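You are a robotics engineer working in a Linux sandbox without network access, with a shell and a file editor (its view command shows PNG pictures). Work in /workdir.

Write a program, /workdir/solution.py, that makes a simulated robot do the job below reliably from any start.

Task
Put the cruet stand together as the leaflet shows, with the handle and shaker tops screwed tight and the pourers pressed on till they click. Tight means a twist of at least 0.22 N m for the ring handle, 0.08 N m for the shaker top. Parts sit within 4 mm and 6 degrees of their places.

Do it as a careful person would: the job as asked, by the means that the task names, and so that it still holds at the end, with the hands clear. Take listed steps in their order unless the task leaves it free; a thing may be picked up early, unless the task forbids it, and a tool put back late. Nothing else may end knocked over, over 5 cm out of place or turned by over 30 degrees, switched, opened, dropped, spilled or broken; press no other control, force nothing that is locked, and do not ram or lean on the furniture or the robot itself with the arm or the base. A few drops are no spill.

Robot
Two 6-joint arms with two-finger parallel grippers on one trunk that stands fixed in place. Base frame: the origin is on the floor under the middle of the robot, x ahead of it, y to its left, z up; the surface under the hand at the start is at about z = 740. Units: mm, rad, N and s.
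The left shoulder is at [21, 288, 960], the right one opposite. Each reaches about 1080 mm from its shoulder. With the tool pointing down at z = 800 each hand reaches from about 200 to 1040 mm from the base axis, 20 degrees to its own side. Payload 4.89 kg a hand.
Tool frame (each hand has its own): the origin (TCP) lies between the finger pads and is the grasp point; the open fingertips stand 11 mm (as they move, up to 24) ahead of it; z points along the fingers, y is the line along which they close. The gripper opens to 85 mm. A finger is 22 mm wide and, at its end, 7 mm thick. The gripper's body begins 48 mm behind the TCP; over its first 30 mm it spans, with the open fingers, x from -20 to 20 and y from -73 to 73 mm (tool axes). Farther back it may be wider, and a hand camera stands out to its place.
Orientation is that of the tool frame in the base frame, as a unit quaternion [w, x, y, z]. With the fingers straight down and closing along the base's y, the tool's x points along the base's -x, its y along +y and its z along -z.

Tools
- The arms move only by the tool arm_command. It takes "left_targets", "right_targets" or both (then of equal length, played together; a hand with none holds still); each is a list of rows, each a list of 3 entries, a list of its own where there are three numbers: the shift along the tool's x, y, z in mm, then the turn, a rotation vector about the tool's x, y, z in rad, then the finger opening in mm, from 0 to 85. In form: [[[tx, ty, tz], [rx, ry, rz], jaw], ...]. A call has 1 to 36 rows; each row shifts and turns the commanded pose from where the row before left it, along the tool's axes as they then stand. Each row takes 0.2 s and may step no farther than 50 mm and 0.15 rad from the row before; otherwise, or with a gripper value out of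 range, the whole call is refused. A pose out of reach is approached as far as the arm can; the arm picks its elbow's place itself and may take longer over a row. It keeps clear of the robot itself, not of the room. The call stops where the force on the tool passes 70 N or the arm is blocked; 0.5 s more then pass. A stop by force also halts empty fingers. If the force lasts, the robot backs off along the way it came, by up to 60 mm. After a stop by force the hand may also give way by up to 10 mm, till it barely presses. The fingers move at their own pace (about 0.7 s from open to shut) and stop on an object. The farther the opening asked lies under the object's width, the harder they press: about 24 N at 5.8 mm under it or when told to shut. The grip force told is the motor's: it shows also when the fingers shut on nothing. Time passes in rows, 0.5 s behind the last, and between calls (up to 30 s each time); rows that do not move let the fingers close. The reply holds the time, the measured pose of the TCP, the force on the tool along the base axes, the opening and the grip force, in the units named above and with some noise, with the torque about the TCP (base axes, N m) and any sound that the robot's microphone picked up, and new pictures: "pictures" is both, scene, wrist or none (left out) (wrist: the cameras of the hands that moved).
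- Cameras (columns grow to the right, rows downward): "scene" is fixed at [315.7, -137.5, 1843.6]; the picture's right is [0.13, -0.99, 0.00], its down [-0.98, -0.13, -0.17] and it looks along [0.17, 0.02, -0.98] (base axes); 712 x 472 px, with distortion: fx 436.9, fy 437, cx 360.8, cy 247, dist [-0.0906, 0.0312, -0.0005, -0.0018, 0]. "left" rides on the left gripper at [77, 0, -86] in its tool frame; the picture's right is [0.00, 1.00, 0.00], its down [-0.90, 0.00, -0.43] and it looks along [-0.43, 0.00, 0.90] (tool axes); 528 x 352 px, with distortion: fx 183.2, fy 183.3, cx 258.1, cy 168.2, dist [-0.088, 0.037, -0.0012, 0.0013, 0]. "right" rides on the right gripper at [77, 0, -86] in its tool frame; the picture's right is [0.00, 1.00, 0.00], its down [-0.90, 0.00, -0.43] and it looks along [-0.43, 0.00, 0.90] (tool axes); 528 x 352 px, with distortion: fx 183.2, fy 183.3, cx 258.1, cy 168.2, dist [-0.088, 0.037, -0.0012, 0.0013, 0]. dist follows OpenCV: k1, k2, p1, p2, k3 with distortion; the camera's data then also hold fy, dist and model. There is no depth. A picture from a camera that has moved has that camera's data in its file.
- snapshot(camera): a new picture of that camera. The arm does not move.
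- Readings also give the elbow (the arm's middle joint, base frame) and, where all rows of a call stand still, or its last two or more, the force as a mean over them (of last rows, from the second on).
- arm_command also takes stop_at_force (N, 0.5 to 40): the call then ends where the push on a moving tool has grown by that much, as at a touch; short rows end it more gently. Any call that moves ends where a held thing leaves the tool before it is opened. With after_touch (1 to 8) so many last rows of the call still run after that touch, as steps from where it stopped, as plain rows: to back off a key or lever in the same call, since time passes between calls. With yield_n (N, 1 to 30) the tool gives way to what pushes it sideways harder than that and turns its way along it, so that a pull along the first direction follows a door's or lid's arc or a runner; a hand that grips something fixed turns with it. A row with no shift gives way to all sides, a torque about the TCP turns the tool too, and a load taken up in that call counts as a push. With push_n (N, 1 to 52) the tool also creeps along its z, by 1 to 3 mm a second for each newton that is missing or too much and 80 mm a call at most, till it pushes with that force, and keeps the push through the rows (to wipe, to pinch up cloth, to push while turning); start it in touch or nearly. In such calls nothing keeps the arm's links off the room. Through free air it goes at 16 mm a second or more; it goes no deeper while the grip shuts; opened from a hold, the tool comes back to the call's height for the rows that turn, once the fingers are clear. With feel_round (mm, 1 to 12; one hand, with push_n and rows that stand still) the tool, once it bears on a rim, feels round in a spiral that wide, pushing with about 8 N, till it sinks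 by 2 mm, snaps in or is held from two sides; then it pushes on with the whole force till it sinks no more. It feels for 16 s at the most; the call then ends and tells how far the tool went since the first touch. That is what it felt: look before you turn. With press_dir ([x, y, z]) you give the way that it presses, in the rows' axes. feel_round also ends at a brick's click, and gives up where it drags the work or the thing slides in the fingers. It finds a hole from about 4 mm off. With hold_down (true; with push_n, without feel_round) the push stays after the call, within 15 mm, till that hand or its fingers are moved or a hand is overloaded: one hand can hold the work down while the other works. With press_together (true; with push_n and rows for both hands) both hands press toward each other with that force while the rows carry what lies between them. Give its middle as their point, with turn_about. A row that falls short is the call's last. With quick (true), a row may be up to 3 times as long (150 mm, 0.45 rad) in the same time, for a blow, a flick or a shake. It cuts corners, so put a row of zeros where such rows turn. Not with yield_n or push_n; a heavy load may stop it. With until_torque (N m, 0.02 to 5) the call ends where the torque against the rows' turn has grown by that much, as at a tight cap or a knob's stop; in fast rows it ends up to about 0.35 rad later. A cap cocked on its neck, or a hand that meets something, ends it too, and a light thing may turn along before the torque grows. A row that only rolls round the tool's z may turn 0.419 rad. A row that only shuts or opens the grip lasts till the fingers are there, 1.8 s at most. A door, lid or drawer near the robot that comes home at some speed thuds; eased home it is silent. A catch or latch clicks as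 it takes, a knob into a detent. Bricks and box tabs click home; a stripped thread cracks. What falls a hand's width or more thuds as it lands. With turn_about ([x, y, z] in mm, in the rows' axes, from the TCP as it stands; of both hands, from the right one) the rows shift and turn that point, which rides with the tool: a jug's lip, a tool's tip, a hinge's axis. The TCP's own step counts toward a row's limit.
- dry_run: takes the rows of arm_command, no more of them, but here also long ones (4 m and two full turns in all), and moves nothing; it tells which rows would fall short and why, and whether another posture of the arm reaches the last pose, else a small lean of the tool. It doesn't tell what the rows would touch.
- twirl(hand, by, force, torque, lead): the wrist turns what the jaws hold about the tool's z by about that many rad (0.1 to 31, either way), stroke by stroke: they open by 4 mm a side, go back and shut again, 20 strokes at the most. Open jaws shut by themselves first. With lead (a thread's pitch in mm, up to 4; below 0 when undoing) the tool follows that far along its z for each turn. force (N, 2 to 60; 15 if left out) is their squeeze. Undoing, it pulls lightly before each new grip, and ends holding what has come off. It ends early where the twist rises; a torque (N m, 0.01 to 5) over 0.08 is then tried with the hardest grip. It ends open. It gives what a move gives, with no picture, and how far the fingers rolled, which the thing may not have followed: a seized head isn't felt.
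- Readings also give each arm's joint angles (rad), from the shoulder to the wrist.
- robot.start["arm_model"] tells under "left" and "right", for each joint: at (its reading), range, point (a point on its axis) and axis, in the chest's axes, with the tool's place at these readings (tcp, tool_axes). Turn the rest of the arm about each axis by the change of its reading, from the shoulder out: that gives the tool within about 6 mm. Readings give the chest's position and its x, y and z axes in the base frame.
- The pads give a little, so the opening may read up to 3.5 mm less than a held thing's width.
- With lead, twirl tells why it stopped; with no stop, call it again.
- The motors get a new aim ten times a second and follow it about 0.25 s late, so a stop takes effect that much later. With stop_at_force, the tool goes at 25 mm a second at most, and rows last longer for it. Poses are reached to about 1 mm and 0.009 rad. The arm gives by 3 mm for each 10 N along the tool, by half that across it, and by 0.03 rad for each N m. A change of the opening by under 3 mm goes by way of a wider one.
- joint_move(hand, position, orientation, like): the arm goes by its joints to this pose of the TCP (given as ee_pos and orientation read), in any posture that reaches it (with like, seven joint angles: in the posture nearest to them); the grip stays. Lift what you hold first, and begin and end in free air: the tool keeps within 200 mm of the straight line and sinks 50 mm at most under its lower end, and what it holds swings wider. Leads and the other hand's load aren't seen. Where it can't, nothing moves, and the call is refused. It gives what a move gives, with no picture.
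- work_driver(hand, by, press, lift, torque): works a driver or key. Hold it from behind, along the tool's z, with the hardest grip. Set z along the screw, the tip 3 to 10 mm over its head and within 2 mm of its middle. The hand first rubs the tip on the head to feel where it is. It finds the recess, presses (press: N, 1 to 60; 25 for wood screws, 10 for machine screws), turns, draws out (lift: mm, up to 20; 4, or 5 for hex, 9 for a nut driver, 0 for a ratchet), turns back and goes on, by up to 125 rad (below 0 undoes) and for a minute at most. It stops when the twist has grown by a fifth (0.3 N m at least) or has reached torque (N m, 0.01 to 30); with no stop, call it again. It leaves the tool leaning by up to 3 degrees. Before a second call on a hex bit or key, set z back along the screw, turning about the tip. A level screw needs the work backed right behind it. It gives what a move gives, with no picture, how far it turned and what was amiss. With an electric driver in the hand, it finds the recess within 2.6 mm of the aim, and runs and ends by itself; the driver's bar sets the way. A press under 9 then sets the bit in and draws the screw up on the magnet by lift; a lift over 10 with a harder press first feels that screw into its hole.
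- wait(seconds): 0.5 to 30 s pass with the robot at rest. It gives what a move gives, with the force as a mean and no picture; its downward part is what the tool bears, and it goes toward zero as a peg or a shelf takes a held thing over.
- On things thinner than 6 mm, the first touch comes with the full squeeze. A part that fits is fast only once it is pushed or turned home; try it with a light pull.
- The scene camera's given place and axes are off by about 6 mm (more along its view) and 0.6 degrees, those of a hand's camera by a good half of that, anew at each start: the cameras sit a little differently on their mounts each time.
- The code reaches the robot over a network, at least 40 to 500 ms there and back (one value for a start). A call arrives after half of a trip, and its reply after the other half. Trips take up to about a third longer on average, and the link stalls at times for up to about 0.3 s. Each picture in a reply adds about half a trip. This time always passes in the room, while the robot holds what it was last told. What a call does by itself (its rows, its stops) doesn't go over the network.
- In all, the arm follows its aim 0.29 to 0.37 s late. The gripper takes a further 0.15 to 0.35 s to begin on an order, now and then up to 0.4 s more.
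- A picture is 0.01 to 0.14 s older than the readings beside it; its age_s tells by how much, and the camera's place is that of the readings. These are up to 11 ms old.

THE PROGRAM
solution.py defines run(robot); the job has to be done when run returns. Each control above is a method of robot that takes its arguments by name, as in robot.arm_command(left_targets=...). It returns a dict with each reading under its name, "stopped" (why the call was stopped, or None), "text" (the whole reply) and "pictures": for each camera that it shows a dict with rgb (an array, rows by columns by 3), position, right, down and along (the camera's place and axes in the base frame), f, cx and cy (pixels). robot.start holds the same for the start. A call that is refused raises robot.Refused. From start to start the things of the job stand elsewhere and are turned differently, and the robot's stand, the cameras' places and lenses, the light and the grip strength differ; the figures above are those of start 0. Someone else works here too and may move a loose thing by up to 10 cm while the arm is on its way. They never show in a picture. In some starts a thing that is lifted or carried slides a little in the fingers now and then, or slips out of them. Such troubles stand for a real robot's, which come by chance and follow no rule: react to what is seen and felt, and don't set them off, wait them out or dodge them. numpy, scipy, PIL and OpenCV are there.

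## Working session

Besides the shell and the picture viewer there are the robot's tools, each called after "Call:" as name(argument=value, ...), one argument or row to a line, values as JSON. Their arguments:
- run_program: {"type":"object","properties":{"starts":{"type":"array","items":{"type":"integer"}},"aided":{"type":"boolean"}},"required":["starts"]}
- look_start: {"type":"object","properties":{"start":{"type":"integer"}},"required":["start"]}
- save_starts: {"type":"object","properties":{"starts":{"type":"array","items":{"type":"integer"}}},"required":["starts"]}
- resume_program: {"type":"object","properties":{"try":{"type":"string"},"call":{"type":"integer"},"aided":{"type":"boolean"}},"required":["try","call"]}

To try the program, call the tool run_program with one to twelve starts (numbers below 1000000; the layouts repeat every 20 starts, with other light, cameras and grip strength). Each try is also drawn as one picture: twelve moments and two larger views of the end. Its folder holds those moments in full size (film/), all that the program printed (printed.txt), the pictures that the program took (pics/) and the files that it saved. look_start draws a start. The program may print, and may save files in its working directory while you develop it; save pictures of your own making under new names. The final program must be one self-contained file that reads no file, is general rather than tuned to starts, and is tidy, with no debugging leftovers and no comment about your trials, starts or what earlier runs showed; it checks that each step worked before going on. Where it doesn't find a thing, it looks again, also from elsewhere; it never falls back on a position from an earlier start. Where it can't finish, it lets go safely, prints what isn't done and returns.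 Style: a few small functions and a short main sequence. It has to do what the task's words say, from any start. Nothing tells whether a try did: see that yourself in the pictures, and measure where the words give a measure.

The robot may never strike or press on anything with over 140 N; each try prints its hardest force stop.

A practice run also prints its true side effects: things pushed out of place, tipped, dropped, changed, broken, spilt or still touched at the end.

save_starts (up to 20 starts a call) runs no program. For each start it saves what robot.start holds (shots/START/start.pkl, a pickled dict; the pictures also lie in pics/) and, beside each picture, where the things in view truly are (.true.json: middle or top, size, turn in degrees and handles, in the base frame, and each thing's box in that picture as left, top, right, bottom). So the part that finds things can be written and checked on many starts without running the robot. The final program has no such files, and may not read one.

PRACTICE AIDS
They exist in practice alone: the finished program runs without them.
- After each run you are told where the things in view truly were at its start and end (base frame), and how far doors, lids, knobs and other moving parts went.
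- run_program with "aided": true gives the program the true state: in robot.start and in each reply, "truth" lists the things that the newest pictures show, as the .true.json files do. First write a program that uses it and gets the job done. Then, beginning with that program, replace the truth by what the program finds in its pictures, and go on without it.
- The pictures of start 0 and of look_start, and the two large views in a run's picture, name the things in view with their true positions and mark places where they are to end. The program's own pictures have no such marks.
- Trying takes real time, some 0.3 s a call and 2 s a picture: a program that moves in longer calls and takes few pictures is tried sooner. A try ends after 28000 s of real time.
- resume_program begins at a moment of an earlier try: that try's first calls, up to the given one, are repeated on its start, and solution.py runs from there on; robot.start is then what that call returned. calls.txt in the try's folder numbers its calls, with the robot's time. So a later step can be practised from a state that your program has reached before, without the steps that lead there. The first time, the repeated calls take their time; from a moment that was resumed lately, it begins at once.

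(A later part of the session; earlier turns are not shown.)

Call:
run_program(
  starts=[400,401,402,403,404,405,406,407,408,409,410,411],
)

```text
start 400: the program ran to its end; ended at 1539 s after 624 calls; force stops 0; side effects: none; picture: runs/029_start400/film.png
truly, at the start (base frame, mm): marble cruet base middle [609.0, -6.0, 816.0], turned -90.0 degrees; ring gallery middle [603.0, 288.0, 754.0], turned 177.0 degrees; wooden stem middle [771.0, 168.0, 791.0], turned -90.0 degrees; cork coaster middle [483.0, 10.0, 744.0], turned 8.0 degrees; green oil cruet middle [891.0, -266.0, 791.0], turned -26.0 degrees; cork coaster middle [492.0, 157.0, 744.0], turned 7.0 degrees; red vinegar cruet middle [577.0, -169.0, 800.0], turned -162.0 degrees; white salt shaker middle [848.0, -380.0, 775.0], turned -67.0 degrees; black pepper shaker middle [748.0, -89.0, 757.0], turned -179.0 degrees; yellow mustard pot middle [430.0, -390.0, 767.0], turned -39.0 degrees; blue pot liner middle [473.0, -143.0, 772.0], turned -89.0 degrees; yellow pot lid middle [679.0, -156.0, 763.0], turned -118.0 degrees; ring handle middle [780.0, -23.0, 768.0], turned 148.0 degrees; green pourer middle [710.0, -76.0, 760.0], turned -115.0 degrees; red pourer middle [566.0, -408.0, 760.0], turned 43.0 degrees; shaker top middle [531.0, -249.0, 756.0], turned -18.0 degrees
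truly, at the end (base frame, mm): marble cruet base middle [609.0, -6.0, 816.0], turned -90.0 degrees; ring gallery middle [608.0, -6.0, 793.0], turned -90.0 degrees; wooden stem middle [634.0, -6.0, 840.0], turned -105.0 degrees; cork coaster middle [633.0, -59.0, 764.0], turned -23.0 degrees; green oil cruet middle [636.0, 46.0, 820.0], turned -101.0 degrees; cork coaster middle [635.0, 46.0, 764.0], turned -38.0 degrees; red vinegar cruet middle [634.0, -57.0, 820.0], turned -146.0 degrees; white salt shaker middle [583.0, 60.0, 795.0], turned 39.0 degrees; black pepper shaker middle [584.0, -71.0, 795.0], turned -11.0 degrees; yellow mustard pot middle [579.0, -6.0, 787.0], turned 80.0 degrees; blue pot liner middle [579.0, -6.0, 797.0], turned -74.0 degrees; yellow pot lid middle [580.0, -7.0, 835.0], turned -133.0 degrees; ring handle middle [634.0, -6.0, 911.0], turned 90.0 degrees; green pourer middle [636.0, 46.0, 881.0], turned -55.0 degrees; red pourer middle [634.0, -57.0, 881.0], turned -167.0 degrees; shaker top middle [583.0, 60.0, 830.0], turned -166.0 degrees
The left coaster is in place.
The right coaster is in place.
The gallery is in place.
The stem is in place.
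The ring handle is in place.
The pot is in place.
The liner is in place.
The lid is in place.
The salt shaker is in place.
Standing the pepper shaker on a free spot.
The pepper shaker is in place.
The salt top is in place.
The pepper top is in place.
The green cruet is in place.
The red cruet is in place.
The green pourer is in place.
The red pourer is in place.

start 401: the program ran to its end; ended at 1830 s after 670 calls; force stops 0; side effects: none; picture: runs/029_start401/film.png
truly, at the start (base frame, mm): marble cruet base middle [657.0, 113.0, 816.0], turned 167.0 degrees; ring gallery middle [576.0, 485.0, 754.0], turned 84.0 degrees; wooden stem middle [733.0, 298.0, 791.0], turned -87.0 degrees; cork coaster middle [560.0, 278.0, 753.0], turned -85.0 degrees; green oil cruet middle [393.0, -184.0, 791.0], turned 108.0 degrees; cork coaster middle [342.0, 170.0, 744.0], turned 105.0 degrees; red vinegar cruet middle [626.0, -24.0, 800.0], turned -116.0 degrees; white salt shaker middle [669.0, -108.0, 784.0], turned 44.0 degrees; black pepper shaker middle [367.0, -55.0, 775.0], turned 124.0 degrees; yellow mustard pot middle [585.0, -133.0, 776.0], turned -71.0 degrees; blue pot liner middle [447.0, 132.0, 772.0], turned 101.0 degrees; yellow pot lid middle [704.0, -271.0, 759.0], turned 39.0 degrees; ring handle middle [504.0, 190.0, 768.0], turned 167.0 degrees; green pourer middle [862.0, -184.0, 760.0], turned 16.0 degrees; red pourer middle [722.0, -118.0, 769.0], turned -161.0 degrees; shaker top middle [451.0, 63.0, 747.0], turned 64.0 degrees
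truly, at the end (base frame, mm): marble cruet base middle [656.0, 113.0, 816.0], turned 167.0 degrees; ring gallery middle [656.0, 115.0, 793.0], turned 167.0 degrees; wooden stem middle [651.0, 90.0, 840.0], turned -100.0 degrees; cork coaster middle [702.0, 78.0, 764.0], turned -83.0 degrees; green oil cruet middle [700.0, 77.0, 820.0], turned 79.0 degrees; cork coaster middle [600.0, 102.0, 764.0], turned 62.0 degrees; red vinegar cruet middle [600.0, 101.0, 820.0], turned 42.0 degrees; white salt shaker middle [727.0, 123.0, 795.0], turned 117.0 degrees; black pepper shaker middle [598.0, 154.0, 795.0], turned -145.0 degrees; yellow mustard pot middle [663.0, 142.0, 787.0], turned -99.0 degrees; blue pot liner middle [662.0, 141.0, 797.0], turned 57.0 degrees; yellow pot lid middle [663.0, 142.0, 835.0], turned 116.0 degrees; ring handle middle [651.0, 89.0, 911.0], turned 170.0 degrees; green pourer middle [700.0, 77.0, 881.0], turned -42.0 degrees; red pourer middle [600.0, 101.0, 881.0], turned 171.0 degrees; shaker top middle [727.0, 123.0, 830.0], turned -55.0 degrees
The left coaster is in place.
The right coaster is in place.
The gallery is in place.
The stem is in place.
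The ring handle is in place.
The pot is in place.
The liner is in place.
Standing the lid on a free spot.
The lid is in place.
The salt shaker is in place.
The pepper shaker is in place.
The salt top is in place.
The pepper top is in place.
The green cruet is in place.
Trouble: the left hand was stopped: stopped in row 8 (left hand): the held thing left the tool; the commanded pose is now the measured one.
Standing the red cruet on a free spot.
Trouble: the fingers met something on their way to the red cruet.
Standing the red cruet on a free spot.
The red cruet is in place.
The green pourer is in place.
The red pourer is in place.

start 402: the program ran to its end; ended at 1738 s after 637 calls; force stops 0; side effects: none; picture: runs/029_start402/film.png
truly, at the start (base frame, mm): marble cruet base middle [586.0, 50.0, 816.0], turned -90.0 degrees; ring gallery middle [576.0, 423.0, 753.0], turned -141.0 degrees; wooden stem middle [722.0, 214.0, 791.0], turned -91.0 degrees; cork coaster middle [420.0, 54.0, 744.0], turned 128.0 degrees; green oil cruet middle [539.0, -303.0, 800.0], turned 3.0 degrees; cork coaster middle [636.0, 228.0, 753.0], turned -102.0 degrees; red vinegar cruet middle [644.0, -234.0, 800.0], turned -180.0 degrees; white salt shaker middle [723.0, -65.0, 778.0], turned 156.0 degrees; black pepper shaker middle [387.0, -127.0, 775.0], turned -85.0 degrees; yellow mustard pot middle [374.0, -37.0, 767.0], turned -155.0 degrees; blue pot liner middle [712.0, -23.0, 772.0], turned -175.0 degrees; yellow pot lid middle [737.0, 70.0, 754.0], turned -29.0 degrees; ring handle middle [403.0, 214.0, 768.0], turned 37.0 degrees; green pourer middle [428.0, -266.0, 760.0], turned -133.0 degrees; red pourer middle [561.0, -162.0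, 769.0], turned 95.0 degrees; shaker top middle [888.0, -278.0, 747.0], turned -34.0 degrees
truly, at the end (base frame, mm): marble cruet base middle [586.0, 50.0, 816.0], turned -90.0 degrees; ring gallery middle [585.0, 50.0, 793.0], turned -90.0 degrees; wooden stem middle [610.0, 50.0, 840.0], turned -105.0 degrees; cork coaster middle [610.0, -2.0, 764.0], turned 112.0 degrees; green oil cruet middle [611.0, 103.0, 820.0], turned -162.0 degrees; cork coaster middle [611.0, 103.0, 764.0], turned -146.0 degrees; red vinegar cruet middle [611.0, -2.0, 820.0], turned -149.0 degrees; white salt shaker middle [560.0, 116.0, 795.0], turned 156.0 degrees; black pepper shaker middle [560.0, -16.0, 795.0], turned -119.0 degrees; yellow mustard pot middle [556.0, 50.0, 787.0], turned -139.0 degrees; blue pot liner middle [556.0, 50.0, 797.0], turned 140.0 degrees; yellow pot lid middle [556.0, 50.0, 835.0], turned -44.0 degrees; ring handle middle [611.0, 50.0, 911.0], turned -91.0 degrees; green pourer middle [611.0, 103.0, 881.0], turned -43.0 degrees; red pourer middle [611.0, -2.0, 881.0], turned 170.0 degrees; shaker top middle [560.0, 116.0, 830.0], turned -160.0 degrees
The left coaster is in place.
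Trouble: the left hand was stopped: stopped in row 8 (left hand): the held thing left the tool; the commanded pose is now the measured one.
The right coaster is in place.
The gallery is in place.
The stem is in place.
The ring handle is in place.
The pot is in place.
Standing the salt shaker on a free spot.
The liner is in place.
The lid is in place.
The salt shaker is in place.
The pepper shaker is in place.
The salt top is in place.
The pepper top is in place.
The green cruet is in place.
The red cruet is in place.
The green pourer is in place.
The red pourer is in place.

start 403: the program ran to its end; ended at 1589 s after 608 calls; force stops 0; side effects: none; picture: runs/029_start403/film.png
truly, at the start (base frame, mm): marble cruet base middle [426.0, 184.0, 816.0], turned 165.0 degrees; ring gallery middle [562.0, 600.0, 752.0], turned -52.0 degrees; wooden stem middle [694.0, 390.0, 791.0], turned -88.0 degrees; cork coaster middle [577.0, 347.0, 752.0], turned -109.0 degrees; green oil cruet middle [687.0, 211.0, 791.0], turned -66.0 degrees; cork coaster middle [440.0, 388.0, 750.0], turned 82.0 degrees; red vinegar cruet middle [642.0, -162.0, 800.0], turned -90.0 degrees; white salt shaker middle [546.0, -162.0, 784.0], turned 101.0 degrees; black pepper shaker middle [589.0, -248.0, 775.0], turned -90.0 degrees; yellow mustard pot middle [739.0, -38.0, 776.0], turned -97.0 degrees; blue pot liner middle [672.0, 291.0, 772.0], turned -151.0 degrees; yellow pot lid middle [663.0, -65.0, 763.0], turned 58.0 degrees; ring handle middle [740.0, 285.0, 768.0], turned 155.0 degrees; green pourer middle [888.0, -41.0, 760.0], turned 11.0 degrees; red pourer middle [672.0, 85.0, 760.0], turned -116.0 degrees; shaker top middle [403.0, -58.0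, 747.0], turned -137.0 degrees
truly, at the end (base frame, mm): marble cruet base middle [426.0, 183.0, 816.0], turned 165.0 degrees; ring gallery middle [426.0, 185.0, 793.0], turned 165.0 degrees; wooden stem middle [419.0, 160.0, 840.0], turned -119.0 degrees; cork coaster middle [470.0, 147.0, 764.0], turned -50.0 degrees; green oil cruet middle [469.0, 145.0, 820.0], turned -141.0 degrees; cork coaster middle [370.0, 174.0, 764.0], turned -69.0 degrees; red vinegar cruet middle [369.0, 174.0, 820.0], turned 120.0 degrees; white salt shaker middle [496.0, 192.0, 795.0], turned -141.0 degrees; black pepper shaker middle [368.0, 227.0, 795.0], turned -63.0 degrees; yellow mustard pot middle [434.0, 214.0, 787.0], turned -127.0 degrees; yellow pot lid middle [434.0, 212.0, 835.0], turned 163.0 degrees; ring handle middle [419.0, 160.0, 911.0], turned 155.0 degrees; green pourer middle [469.0, 145.0, 881.0], turned 116.0 degrees; red pourer middle [369.0, 174.0, 881.0], turned -26.0 degrees; shaker top middle [496.0, 192.0, 830.0], turned 120.0 degrees; shaker top middle [368.0, 227.0, 830.0], turned 114.0 degrees
Standing the left coaster on a free spot.
The left coaster is in place.
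Standing the right coaster on a free spot.
The right coaster is in place.
The gallery is in place.
The stem is in place.
The ring handle is in place.
The pot is in place.
The liner is in place.
The lid is in place.
The salt shaker is in place.
The pepper shaker is in place.
The salt top is in place.
The pepper top is in place.
The green cruet is in place.
The red cruet is in place.
The green pourer is in place.
The red pourer is in place.

start 404: the program ran to its end; ended at 1723 s after 607 calls; force stops 0; side effects: none; picture: runs/029_start404/film.png
truly, at the start (base frame, mm): marble cruet base middle [625.0, 5.0, 816.0], turned -95.0 degrees; ring gallery middle [532.0, 315.0, 754.0], turned 165.0 degrees; wooden stem middle [732.0, 189.0, 791.0], turned -84.0 degrees; cork coaster middle [756.0, 33.0, 744.0], turned 82.0 degrees; green oil cruet middle [831.0, -452.0, 791.0], turned 140.0 degrees; cork coaster middle [684.0, 376.0, 753.0], turned -176.0 degrees; red vinegar cruet middle [879.0, -318.0, 763.0], turned 94.0 degrees; white salt shaker middle [444.0, -108.0, 775.0], turned -134.0 degrees; black pepper shaker middle [413.0, -266.0, 775.0], turned -117.0 degrees; yellow mustard pot middle [767.0, -76.0, 767.0], turned 130.0 degrees; blue pot liner middle [665.0, -353.0, 781.0], turned 137.0 degrees; yellow pot lid middle [502.0, -428.0, 754.0], turned 166.0 degrees; ring handle middle [416.0, 76.0, 768.0], turned 22.0 degrees; green pourer middle [554.0, -197.0, 769.0], turned 42.0 degrees; red pourer middle [774.0, -211.0, 769.0], turned -105.0 degrees; shaker top middle [360.0, -128.0, 747.0], turned 165.0 degrees
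truly, at the end (base frame, mm): marble cruet base middle [625.0, 5.0, 816.0], turned -95.0 degrees; ring gallery middle [623.0, 5.0, 793.0], turned -95.0 degrees; wooden stem middle [649.0, 3.0, 840.0], turned -103.0 degrees; cork coaster middle [644.0, -49.0, 764.0], turned 47.0 degrees; green oil cruet middle [654.0, 54.0, 820.0], turned 45.0 degrees; cork coaster middle [654.0, 55.0, 764.0], turned 119.0 degrees; red vinegar cruet middle [645.0, -48.0, 820.0], turned -19.0 degrees; white salt shaker middle [605.0, 73.0, 795.0], turned -69.0 degrees; black pepper shaker middle [593.0, -60.0, 795.0], turned -28.0 degrees; yellow mustard pot middle [596.0, 7.0, 787.0], turned 140.0 degrees; blue pot liner middle [595.0, 7.0, 797.0], turned 155.0 degrees; yellow pot lid middle [595.0, 8.0, 835.0], turned -33.0 degrees; ring handle middle [650.0, 3.0, 911.0], turned -92.0 degrees; green pourer middle [654.0, 54.0, 881.0], turned 113.0 degrees; red pourer middle [645.0, -48.0, 881.0], turned -20.0 degrees; shaker top middle [593.0, -60.0, 830.0], turned 76.0 degrees
The left coaster is in place.
The right coaster is in place.
The gallery is in place.
The stem is in place.
The ring handle is in place.
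The pot is in place.
The liner is not where it was seen; looking for it.
The liner is in place.
The lid is in place.
The salt shaker is in place.
The pepper shaker is in place.
The salt top is in place.
The pepper top is in place.
The green cruet is in place.
Laying the red cruet on a free spot.
Standing the red cruet on a free spot.
The red cruet is in place.
The green pourer is in place.
The red pourer is in place.

start 405: the program ran to its end; ended at 1760 s after 699 calls; force stops 0; side effects: none; picture: runs/029_start405/film.png
truly, at the start (base frame, mm): marble cruet base middle [572.0, 107.0, 816.0], turned 14.0 degrees; ring gallery middle [591.0, 467.0, 754.0], turned -167.0 degrees; wooden stem middle [766.0, 270.0, 791.0], turned -90.0 degrees; cork coaster middle [601.0, 323.0, 753.0], turned 167.0 degrees; green oil cruet middle [723.0, -302.0, 791.0], turned 81.0 degrees; cork coaster middle [424.0, 326.0, 744.0], turned 22.0 degrees; red vinegar cruet middle [604.0, -335.0, 791.0], turned -25.0 degrees; white salt shaker middle [767.0, -3.0, 784.0], turned 162.0 degrees; black pepper shaker middle [449.0, -204.0, 775.0], turned -86.0 degrees; yellow mustard pot middle [951.0, -248.0, 767.0], turned -169.0 degrees; blue pot liner middle [650.0, -18.0, 781.0], turned 35.0 degrees; yellow pot lid middle [774.0, 171.0, 754.0], turned -126.0 degrees; ring handle middle [677.0, 356.0, 777.0], turned -148.0 degrees; green pourer middle [804.0, -154.0, 769.0], turned -91.0 degrees; red pourer middle [709.0, -46.0, 769.0], turned 167.0 degrees; shaker top middle [401.0, -284.0, 747.0], turned 83.0 degrees
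truly, at the end (base frame, mm): marble cruet base middle [571.0, 108.0, 816.0], turned 14.0 degrees; ring gallery middle [571.0, 107.0, 793.0], turned 14.0 degrees; wooden stem middle [565.0, 131.0, 840.0], turned -106.0 degrees; cork coaster middle [514.0, 120.0, 764.0], turned -131.0 degrees; green oil cruet middle [514.0, 119.0, 820.0], turned 155.0 degrees; cork coaster middle [615.0, 145.0, 764.0], turned 6.0 degrees; red vinegar cruet middle [614.0, 144.0, 820.0], turned 34.0 degrees; white salt shaker middle [513.0, 68.0, 795.0], turned -118.0 degrees; black pepper shaker middle [641.0, 99.0, 795.0], turned 138.0 degrees; yellow mustard pot middle [577.0, 80.0, 787.0], turned 145.0 degrees; blue pot liner middle [577.0, 79.0, 797.0], turned 18.0 degrees; yellow pot lid middle [578.0, 80.0, 835.0], turned -175.0 degrees; ring handle middle [565.0, 132.0, 911.0], turned -164.0 degrees; green pourer middle [514.0, 119.0, 881.0], turned -78.0 degrees; red pourer middle [614.0, 144.0, 881.0], turned 166.0 degrees; shaker top middle [513.0, 68.0, 830.0], turned 126.0 degrees
The left coaster is in place.
The right coaster is in place.
The gallery is in place.
The stem is in place.
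The ring handle is in place.
Trouble: the right hand was stopped: stopped in row 8 (right hand): the held thing left the tool; the commanded pose is now the measured one.
Standing the pot on a free spot.
The pot is in place.
The liner is in place.
The lid is in place.
The salt shaker is in place.
The pepper shaker is in place.
The salt top is in place.
The pepper top is in place.
The green cruet is in place.
The red cruet is in place.
The green pourer is in place.
The red pourer is in place.

start 406: the program ran to its end; ended at 1681 s after 647 calls; force stops 0; side effects: none; picture: runs/029_start406/film.png
truly, at the start (base frame, mm): marble cruet base middle [738.0, 90.0, 816.0], turned -178.0 degrees; ring gallery middle [751.0, 386.0, 754.0], turned -88.0 degrees; wooden stem middle [824.0, 211.0, 791.0], turned -93.0 degrees; cork coaster middle [550.0, 24.0, 744.0], turned 177.0 degrees; green oil cruet middle [963.0, -218.0, 791.0], turned 146.0 degrees; cork coaster middle [557.0, 125.0, 744.0], turned 163.0 degrees; red vinegar cruet middle [453.0, -213.0, 791.0], turned -165.0 degrees; white salt shaker middle [727.0, -137.0, 784.0], turned 54.0 degrees; black pepper shaker middle [667.0, -277.0, 784.0], turned -102.0 degrees; yellow mustard pot middle [801.0, -162.0, 776.0], turned -23.0 degrees; blue pot liner middle [459.0, -47.0, 772.0], turned -76.0 degrees; yellow pot lid middle [681.0, -31.0, 754.0], turned 106.0 degrees; ring handle middle [462.0, 148.0, 768.0], turned 121.0 degrees; green pourer middle [742.0, -34.0, 760.0], turned -113.0 degrees; red pourer middle [642.0, -172.0, 769.0], turned 77.0 degrees; shaker top middle [476.0, -303.0, 747.0], turned -149.0 degrees
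truly, at the end (base frame, mm): marble cruet base middle [738.0, 90.0, 816.0], turned -178.0 degrees; ring gallery middle [738.0, 92.0, 793.0], turned -178.0 degrees; wooden stem middle [740.0, 65.0, 840.0], turned -105.0 degrees; cork coaster middle [791.0, 68.0, 764.0], turned 179.0 degrees; green oil cruet middle [791.0, 68.0, 820.0], turned 164.0 degrees; cork coaster middle [687.0, 64.0, 764.0], turned 135.0 degrees; red vinegar cruet middle [687.0, 63.0, 820.0], turned -162.0 degrees; white salt shaker middle [804.0, 119.0, 795.0], turned 125.0 degrees; black pepper shaker middle [671.0, 114.0, 795.0], turned -94.0 degrees; yellow mustard pot middle [738.0, 120.0, 787.0], turned -51.0 degrees; yellow pot lid middle [737.0, 121.0, 835.0], turned -161.0 degrees; ring handle middle [739.0, 66.0, 911.0], turned -178.0 degrees; green pourer middle [791.0, 68.0, 881.0], turned -96.0 degrees; red pourer middle [687.0, 63.0, 881.0], turned 64.0 degrees; shaker top middle [671.0, 114.0, 830.0], turned 87.0 degrees; shaker top middle [804.0, 119.0, 830.0], turned 53.0 degrees
The left coaster is in place.
The right coaster is in place.
The gallery is in place.
The stem is in place.
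The ring handle is in place.
The pot is in place.
The liner is in place.
The lid is in place.
The salt shaker is in place.
The pepper shaker is in place.
The salt top is in place.
The pepper top is in place.
Trouble: there is no free way for the right hand.
The green cruet is in place.
The red cruet is in place.
The green pourer is in place.
The red pourer is in place.

start 407: the program ran to its end; ended at 1951 s after 687 calls; force stops 0; side effects: none; picture: runs/029_start407/film.png
truly, at the start (base frame, mm): marble cruet base middle [568.0, 91.0, 816.0], turned -88.0 degrees; ring gallery middle [672.0, 493.0, 753.0], turned 150.0 degrees; wooden stem middle [727.0, 285.0, 791.0], turned -89.0 degrees; cork coaster middle [424.0, 119.0, 744.0], turned 65.0 degrees; green oil cruet middle [723.0, -149.0, 800.0], turned 159.0 degrees; cork coaster middle [533.0, 266.0, 753.0], turned -146.0 degrees; red vinegar cruet middle [561.0, -72.0, 800.0], turned -56.0 degrees; white salt shaker middle [399.0, -116.0, 775.0], turned -152.0 degrees; black pepper shaker middle [593.0, -350.0, 775.0], turned 33.0 degrees; yellow mustard pot middle [643.0, -74.0, 776.0], turned 46.0 degrees; blue pot liner middle [701.0, -350.0, 772.0], turned 39.0 degrees; yellow pot lid middle [637.0, -150.0, 763.0], turned 169.0 degrees; ring handle middle [423.0, 247.0, 768.0], turned 51.0 degrees; green pourer middle [428.0, -180.0, 760.0], turned 124.0 degrees; red pourer middle [482.0, -241.0, 769.0], turned 103.0 degrees; shaker top middle [833.0, -162.0, 747.0], turned 151.0 degrees
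truly, at the end (base frame, mm): marble cruet base middle [569.0, 91.0, 816.0], turned -88.0 degrees; ring gallery middle [566.0, 91.0, 793.0], turned -88.0 degrees; wooden stem middle [594.0, 92.0, 840.0], turned -125.0 degrees; cork coaster middle [595.0, 40.0, 764.0], turned 38.0 degrees; green oil cruet middle [590.0, 144.0, 820.0], turned 168.0 degrees; cork coaster middle [592.0, 144.0, 764.0], turned -175.0 degrees; red vinegar cruet middle [595.0, 41.0, 820.0], turned -69.0 degrees; white salt shaker middle [541.0, 156.0, 795.0], turned -33.0 degrees; black pepper shaker middle [543.0, 24.0, 795.0], turned 107.0 degrees; yellow mustard pot middle [537.0, 89.0, 787.0], turned 78.0 degrees; blue pot liner middle [538.0, 90.0, 797.0], turned 41.0 degrees; yellow pot lid middle [539.0, 90.0, 835.0], turned -174.0 degrees; ring handle middle [593.0, 92.0, 911.0], turned -79.0 degrees; green pourer middle [590.0, 144.0, 881.0], turned -159.0 degrees; red pourer middle [595.0, 41.0, 881.0], turned 150.0 degrees; shaker top middle [541.0, 156.0, 830.0], turned 119.0 degrees
Trouble: the left coaster met something over its place.
The left coaster is in place.
The right coaster is in place.
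The gallery is in place.
The stem is in place.
The ring handle is in place.
The pot is in place.
The liner is in place.
The lid is in place.
The salt shaker is in place.
The pepper shaker is in place.
The salt top is in place.
The pepper top is in place.
Trouble: the right hand was stopped: stopped in row 8 (right hand): the held thing left the tool; the commanded pose is now the measured one.
Standing the green cruet on a free spot.
The green cruet is in place.
The red cruet is in place.
The green pourer is in place.
The red pourer is in place.

start 408: the program ran to its end; ended at 1539 s after 646 calls; force stops 0; side effects: none; picture: runs/029_start408/film.png
truly, at the start (base frame, mm): marble cruet base middle [638.0, 9.0, 816.0], turned -90.0 degrees; ring gallery middle [652.0, 365.0, 754.0], turned -76.0 degrees; wooden stem middle [772.0, 194.0, 791.0], turned -84.0 degrees; cork coaster middle [468.0, 24.0, 744.0], turned 70.0 degrees; green oil cruet middle [600.0, -256.0, 800.0], turned 156.0 degrees; cork coaster middle [629.0, 211.0, 753.0], turned -178.0 degrees; red vinegar cruet middle [802.0, -346.0, 800.0], turned -123.0 degrees; white salt shaker middle [461.0, -98.0, 775.0], turned 27.0 degrees; black pepper shaker middle [726.0, -182.0, 784.0], turned -137.0 degrees; yellow mustard pot middle [753.0, -14.0, 767.0], turned 103.0 degrees; blue pot liner middle [701.0, -315.0, 781.0], turned -94.0 degrees; yellow pot lid middle [398.0, -291.0, 754.0], turned -9.0 degrees; ring handle middle [799.0, -110.0, 768.0], turned 168.0 degrees; green pourer middle [541.0, 24.0, 760.0], turned 62.0 degrees; red pourer middle [791.0, -424.0, 760.0], turned 86.0 degrees; shaker top middle [514.0, -353.0, 752.0], turned 175.0 degrees
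truly, at the end (base frame, mm): marble cruet base middle [638.0, 9.0, 816.0], turned -90.0 degrees; ring gallery middle [636.0, 9.0, 793.0], turned -91.0 degrees; wooden stem middle [662.0, 8.0, 840.0], turned -68.0 degrees; cork coaster middle [662.0, -43.0, 764.0], turned 39.0 degrees; green oil cruet middle [662.0, 60.0, 820.0], turned 5.0 degrees; cork coaster middle [663.0, 61.0, 764.0], turned 137.0 degrees; red vinegar cruet middle [661.0, -44.0, 820.0], turned -94.0 degrees; white salt shaker middle [613.0, 75.0, 795.0], turned 169.0 degrees; black pepper shaker middle [610.0, -57.0, 795.0], turned -146.0 degrees; yellow mustard pot middle [608.0, 9.0, 787.0], turned 87.0 degrees; blue pot liner middle [608.0, 9.0, 797.0], turned -80.0 degrees; yellow pot lid middle [608.0, 9.0, 835.0], turned 110.0 degrees; ring handle middle [663.0, 9.0, 911.0], turned -89.0 degrees; green pourer middle [662.0, 60.0, 881.0], turned -13.0 degrees; red pourer middle [661.0, -44.0, 881.0], turned 145.0 degrees; shaker top middle [610.0, -57.0, 830.0], turned 15.0 degrees
The left coaster is in place.
The right coaster is in place.
The gallery is in place.
The stem is in place.
The ring handle is in place.
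The pot is in place.
The liner is in place.
The lid is in place.
The salt shaker is in place.
The pepper shaker is in place.
The salt top is in place.
Standing the pepper top on a free spot.
The pepper top is in place.
The green cruet is in place.
The red cruet is in place.
The green pourer is in place.
The red pourer is in place.

start 409: the program ran to its end; ended at 1678 s after 634 calls; force stops 0; side effects: none; picture: runs/029_start409/film.png
truly, at the start (base frame, mm): marble cruet base middle [504.0, -5.0, 816.0], turned -86.0 degrees; ring gallery middle [534.0, 401.0, 754.0], turned 35.0 degrees; wooden stem middle [723.0, 223.0, 791.0], turned -88.0 degrees; cork coaster middle [381.0, 190.0, 744.0], turned -30.0 degrees; green oil cruet middle [705.0, -140.0, 800.0], turned 103.0 degrees; cork coaster middle [689.0, -24.0, 744.0], turned 37.0 degrees; red vinegar cruet middle [827.0, -277.0, 764.0], turned 88.0 degrees; white salt shaker middle [708.0, -406.0, 775.0], turned 8.0 degrees; black pepper shaker middle [438.0, -221.0, 775.0], turned 59.0 degrees; yellow mustard pot middle [633.0, -239.0, 776.0], turned 101.0 degrees; blue pot liner middle [426.0, -159.0, 756.0], turned -91.0 degrees; yellow pot lid middle [393.0, -325.0, 754.0], turned 174.0 degrees; ring handle middle [679.0, 106.0, 768.0], turned -55.0 degrees; green pourer middle [527.0, -248.0, 769.0], turned -157.0 degrees; red pourer middle [578.0, -331.0, 769.0], turned -33.0 degrees; shaker top middle [554.0, -424.0, 747.0], turned 113.0 degrees
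truly, at the end (base frame, mm): marble cruet base middle [504.0, -5.0, 816.0], turned -86.0 degrees; ring gallery middle [502.0, -5.0, 793.0], turned -86.0 degrees; wooden stem middle [529.0, -4.0, 840.0], turned -113.0 degrees; cork coaster middle [525.0, 48.0, 764.0], turned -54.0 degrees; green oil cruet middle [525.0, 48.0, 820.0], turned -28.0 degrees; cork coaster middle [532.0, -55.0, 764.0], turned 11.0 degrees; red vinegar cruet middle [531.0, -56.0, 820.0], turned -174.0 degrees; white salt shaker middle [474.0, 58.0, 795.0], turned 154.0 degrees; black pepper shaker middle [482.0, -73.0, 795.0], turned 159.0 degrees; yellow mustard pot middle [474.0, -7.0, 787.0], turned 136.0 degrees; blue pot liner middle [474.0, -8.0, 797.0], turned 46.0 degrees; yellow pot lid middle [474.0, -8.0, 835.0], turned -46.0 degrees; ring handle middle [529.0, -3.0, 911.0], turned -88.0 degrees; green pourer middle [525.0, 48.0, 881.0], turned -63.0 degrees; red pourer middle [531.0, -56.0, 881.0], turned 61.0 degrees; shaker top middle [474.0, 58.0, 830.0], turned 40.0 degrees
The left coaster is not where it was seen; looking for it.
The left coaster is in place.
The right coaster is in place.
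The gallery is in place.
The stem is in place.
The ring handle is in place.
The pot is in place.
Standing the liner on a free spot.
Standing the liner on a free spot.
The liner is in place.
The lid is in place.
The salt shaker is in place.
The pepper shaker is in place.
The salt top is in place.
Standing the red cruet on a free spot.
The pepper top is in place.
The green cruet is in place.
The red cruet is in place.
The green pourer is in place.
The red pourer is in place.

start 410: the program ran to its end; ended at 2194 s after 784 calls; force stops 0; side effects: none; picture: runs/029_start410/film.png
truly, at the start (base frame, mm): marble cruet base middle [736.0, 150.0, 816.0], turned -90.0 degrees; ring gallery middle [784.0, 448.0, 754.0], turned -21.0 degrees; wooden stem middle [865.0, 340.0, 791.0], turned -87.0 degrees; cork coaster middle [853.0, 282.0, 749.0], turned 61.0 degrees; green oil cruet middle [555.0, -46.0, 791.0], turned -97.0 degrees; cork coaster middle [610.0, 393.0, 751.0], turned 115.0 degrees; red vinegar cruet middle [885.0, -11.0, 800.0], turned -166.0 degrees; white salt shaker middle [541.0, -176.0, 775.0], turned -65.0 degrees; black pepper shaker middle [755.0, -72.0, 784.0], turned -178.0 degrees; yellow mustard pot middle [929.0, -126.0, 771.0], turned 177.0 degrees; blue pot liner middle [642.0, -311.0, 772.0], turned -146.0 degrees; yellow pot lid middle [864.0, 77.0, 754.0], turned 36.0 degrees; ring handle middle [851.0, 170.0, 768.0], turned 118.0 degrees; green pourer middle [572.0, 181.0, 760.0], turned -150.0 degrees; red pourer middle [635.0, 212.0, 760.0], turned 179.0 degrees; shaker top middle [626.0, -247.0, 747.0], turned 77.0 degrees
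truly, at the end (base frame, mm): marble cruet base middle [736.0, 150.0, 816.0], turned -90.0 degrees; ring gallery middle [735.0, 151.0, 793.0], turned -90.0 degrees; wooden stem middle [760.0, 150.0, 840.0], turned -133.0 degrees; cork coaster middle [760.0, 98.0, 764.0], turned 94.0 degrees; green oil cruet middle [761.0, 203.0, 820.0], turned -57.0 degrees; cork coaster middle [761.0, 202.0, 764.0], turned 72.0 degrees; red vinegar cruet middle [760.0, 98.0, 820.0], turned -57.0 degrees; white salt shaker middle [710.0, 216.0, 795.0], turned 4.0 degrees; black pepper shaker middle [710.0, 85.0, 795.0], turned 170.0 degrees; yellow mustard pot middle [706.0, 151.0, 787.0], turned -121.0 degrees; blue pot liner middle [706.0, 151.0, 797.0], turned -128.0 degrees; yellow pot lid middle [706.0, 152.0, 835.0], turned 81.0 degrees; ring handle middle [761.0, 150.0, 911.0], turned 84.0 degrees; green pourer middle [761.0, 203.0, 881.0], turned 135.0 degrees; red pourer middle [760.0, 98.0, 881.0], turned 134.0 degrees; shaker top middle [710.0, 216.0, 830.0], turned -30.0 degrees
Standing the left coaster on a free spot.
The left coaster is in place.
Standing the right coaster on a free spot.
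The right coaster is in place.
Standing the stem on a free spot.
Trouble: the left hand was stopped: stopped in row 13 (left hand): the held thing left the tool; the commanded pose is now the measured one.
Trouble: no hand can get at the gallery.
The gallery is in place.
The stem is in place.
The ring handle has slid in the fingers.
Trouble: the fingers closed to 14 mm instead of 6.
Trouble: the fingers closed to 13 mm instead of 6.
Trouble: the fingers closed to 14 mm instead of 6.
The ring handle is in place.
Standing the pot on a free spot.
The pot is not where it was seen; looking for it.
The pot is in place.
Trouble: the right hand was stopped: stopped in row 1 (right hand): the held thing left the tool; the commanded pose is now the measured one.
The liner is in place.
The lid is in place.
The salt shaker is in place.
The pepper shaker is in place.
The salt top is in place.
Standing the pepper top on a free spot.
The pepper top is in place.
The green cruet is in place.
The red cruet is in place.
The green pourer is in place.
The red pourer is in place.

start 411: the program ran to its end; ended at 1416 s after 558 calls; force stops 0; side effects: none; picture: runs/029_start411/film.png
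truly, at the start (base frame, mm): marble cruet base middle [596.0, 143.0, 816.0], turned -93.0 degrees; ring gallery middle [560.0, 515.0, 754.0], turned 25.0 degrees; wooden stem middle [729.0, 324.0, 791.0], turned -88.0 degrees; cork coaster middle [585.0, 304.0, 753.0], turned -103.0 degrees; green oil cruet middle [811.0, -217.0, 791.0], turned 59.0 degrees; cork coaster middle [733.0, 214.0, 744.0], turned -39.0 degrees; red vinegar cruet middle [440.0, -264.0, 791.0], turned -41.0 degrees; white salt shaker middle [710.0, -105.0, 784.0], turned 75.0 degrees; black pepper shaker middle [419.0, -128.0, 775.0], turned 123.0 degrees; yellow mustard pot middle [642.0, -5.0, 776.0], turned -166.0 degrees; blue pot liner middle [624.0, -75.0, 781.0], turned -138.0 degrees; yellow pot lid middle [673.0, -266.0, 754.0], turned -85.0 degrees; ring handle middle [434.0, 239.0, 768.0], turned 37.0 degrees; green pourer middle [401.0, -22.0, 760.0], turned 142.0 degrees; red pourer middle [509.0, -29.0, 769.0], turned -96.0 degrees; shaker top middle [705.0, -182.0, 756.0], turned -28.0 degrees
truly, at the end (base frame, mm): marble cruet base middle [596.0, 143.0, 816.0], turned -93.0 degrees; ring gallery middle [594.0, 143.0, 793.0], turned -93.0 degrees; wooden stem middle [621.0, 142.0, 840.0], turned -106.0 degrees; cork coaster middle [623.0, 194.0, 764.0], turned -106.0 degrees; green oil cruet middle [623.0, 193.0, 820.0], turned 57.0 degrees; cork coaster middle [618.0, 90.0, 764.0], turned -102.0 degrees; red vinegar cruet middle [619.0, 90.0, 820.0], turned 47.0 degrees; white salt shaker middle [573.0, 211.0, 795.0], turned 128.0 degrees; black pepper shaker middle [566.0, 79.0, 795.0], turned -120.0 degrees; yellow mustard pot middle [567.0, 145.0, 787.0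], turned -139.0 degrees; blue pot liner middle [567.0, 144.0, 797.0], turned -97.0 degrees; yellow pot lid middle [567.0, 145.0, 835.0], turned -58.0 degrees; ring handle middle [621.0, 142.0, 911.0], turned -94.0 degrees; green pourer middle [623.0, 193.0, 881.0], turned 79.0 degrees; red pourer middle [619.0, 90.0, 881.0], turned -143.0 degrees; shaker top middle [566.0, 79.0, 830.0], turned -17.0 degrees
The left coaster is in place.
The right coaster is in place.
The gallery is in place.
The stem is in place.
The ring handle is in place.
The pot is in place.
The liner is in place.
The lid is in place.
The salt shaker is in place.
The pepper shaker is in place.
The salt top is in place.
The pepper top is in place.
The green cruet is in place.
The red cruet is in place.
The green pourer is in place.
The red pourer is in place.
```

```bash
cd /workdir; ls runs/029_start403 runs/029_start403/film; ls runs/029_start403/pics | wc -l; head -5 runs/029_start403/calls.txt; cat dev/final.py | head -50
```

```text
runs/029_start403:
calls.txt
film
film.png
pics
printed.txt
solution.py

runs/029_start403/film:
00_0s.png
01_48s.png
02_102s.png
03_160s.png
04_259s.png
05_372s.png
06_578s.png
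07_755s.png
08_937s.png
09_1156s.png
10_1353s.png
11_1589s.png
288
1 2.0 s arm_command
2 4.4 s arm_command
3 6.0 s arm_command
4 7.0 s arm_command
5 9.4 s arm_command
exec(open('/workdir/dev/tools.py').read())
KIND={'gallery':'ring gallery','stem':'wooden stem','coaster':'cork coaster','green cruet':'green oil cruet','red cruet':'red vinegar cruet','salt shaker':'white salt shaker','pepper shaker':'black pepper shaker','pot':'yellow mustard pot','liner':'blue pot liner','lid':'yellow pot lid','top':'shaker top'}
def kind(n): return KIND.get(n) or KIND.get(n.split()[-1]) or n
for run in sys.argv[1].split(','):
    L=rawlog(run); tr=[]
    for x in L[::-1][:14]: tr+=[t for t in x[2].get('truth') or []]
    b=[t for t in tr if 'base' in t['name']][0]; B=truepose(b); out=[]
    for p in leaflet_parts():
        want=apply(B,p.place+p.shape.middle); c=[t for t in tr if t['name']==kind(p.name)]
        if not c: out.append('?'); continue
        t=min(c,key=lambda t:length(t['centre']-want)); e=length(t['centre']-want); out.append('%.1f'%e+('/%d'%t['tilt'] if t['tilt'] else '') if e<20 else '-')
    print(run,*out)
```

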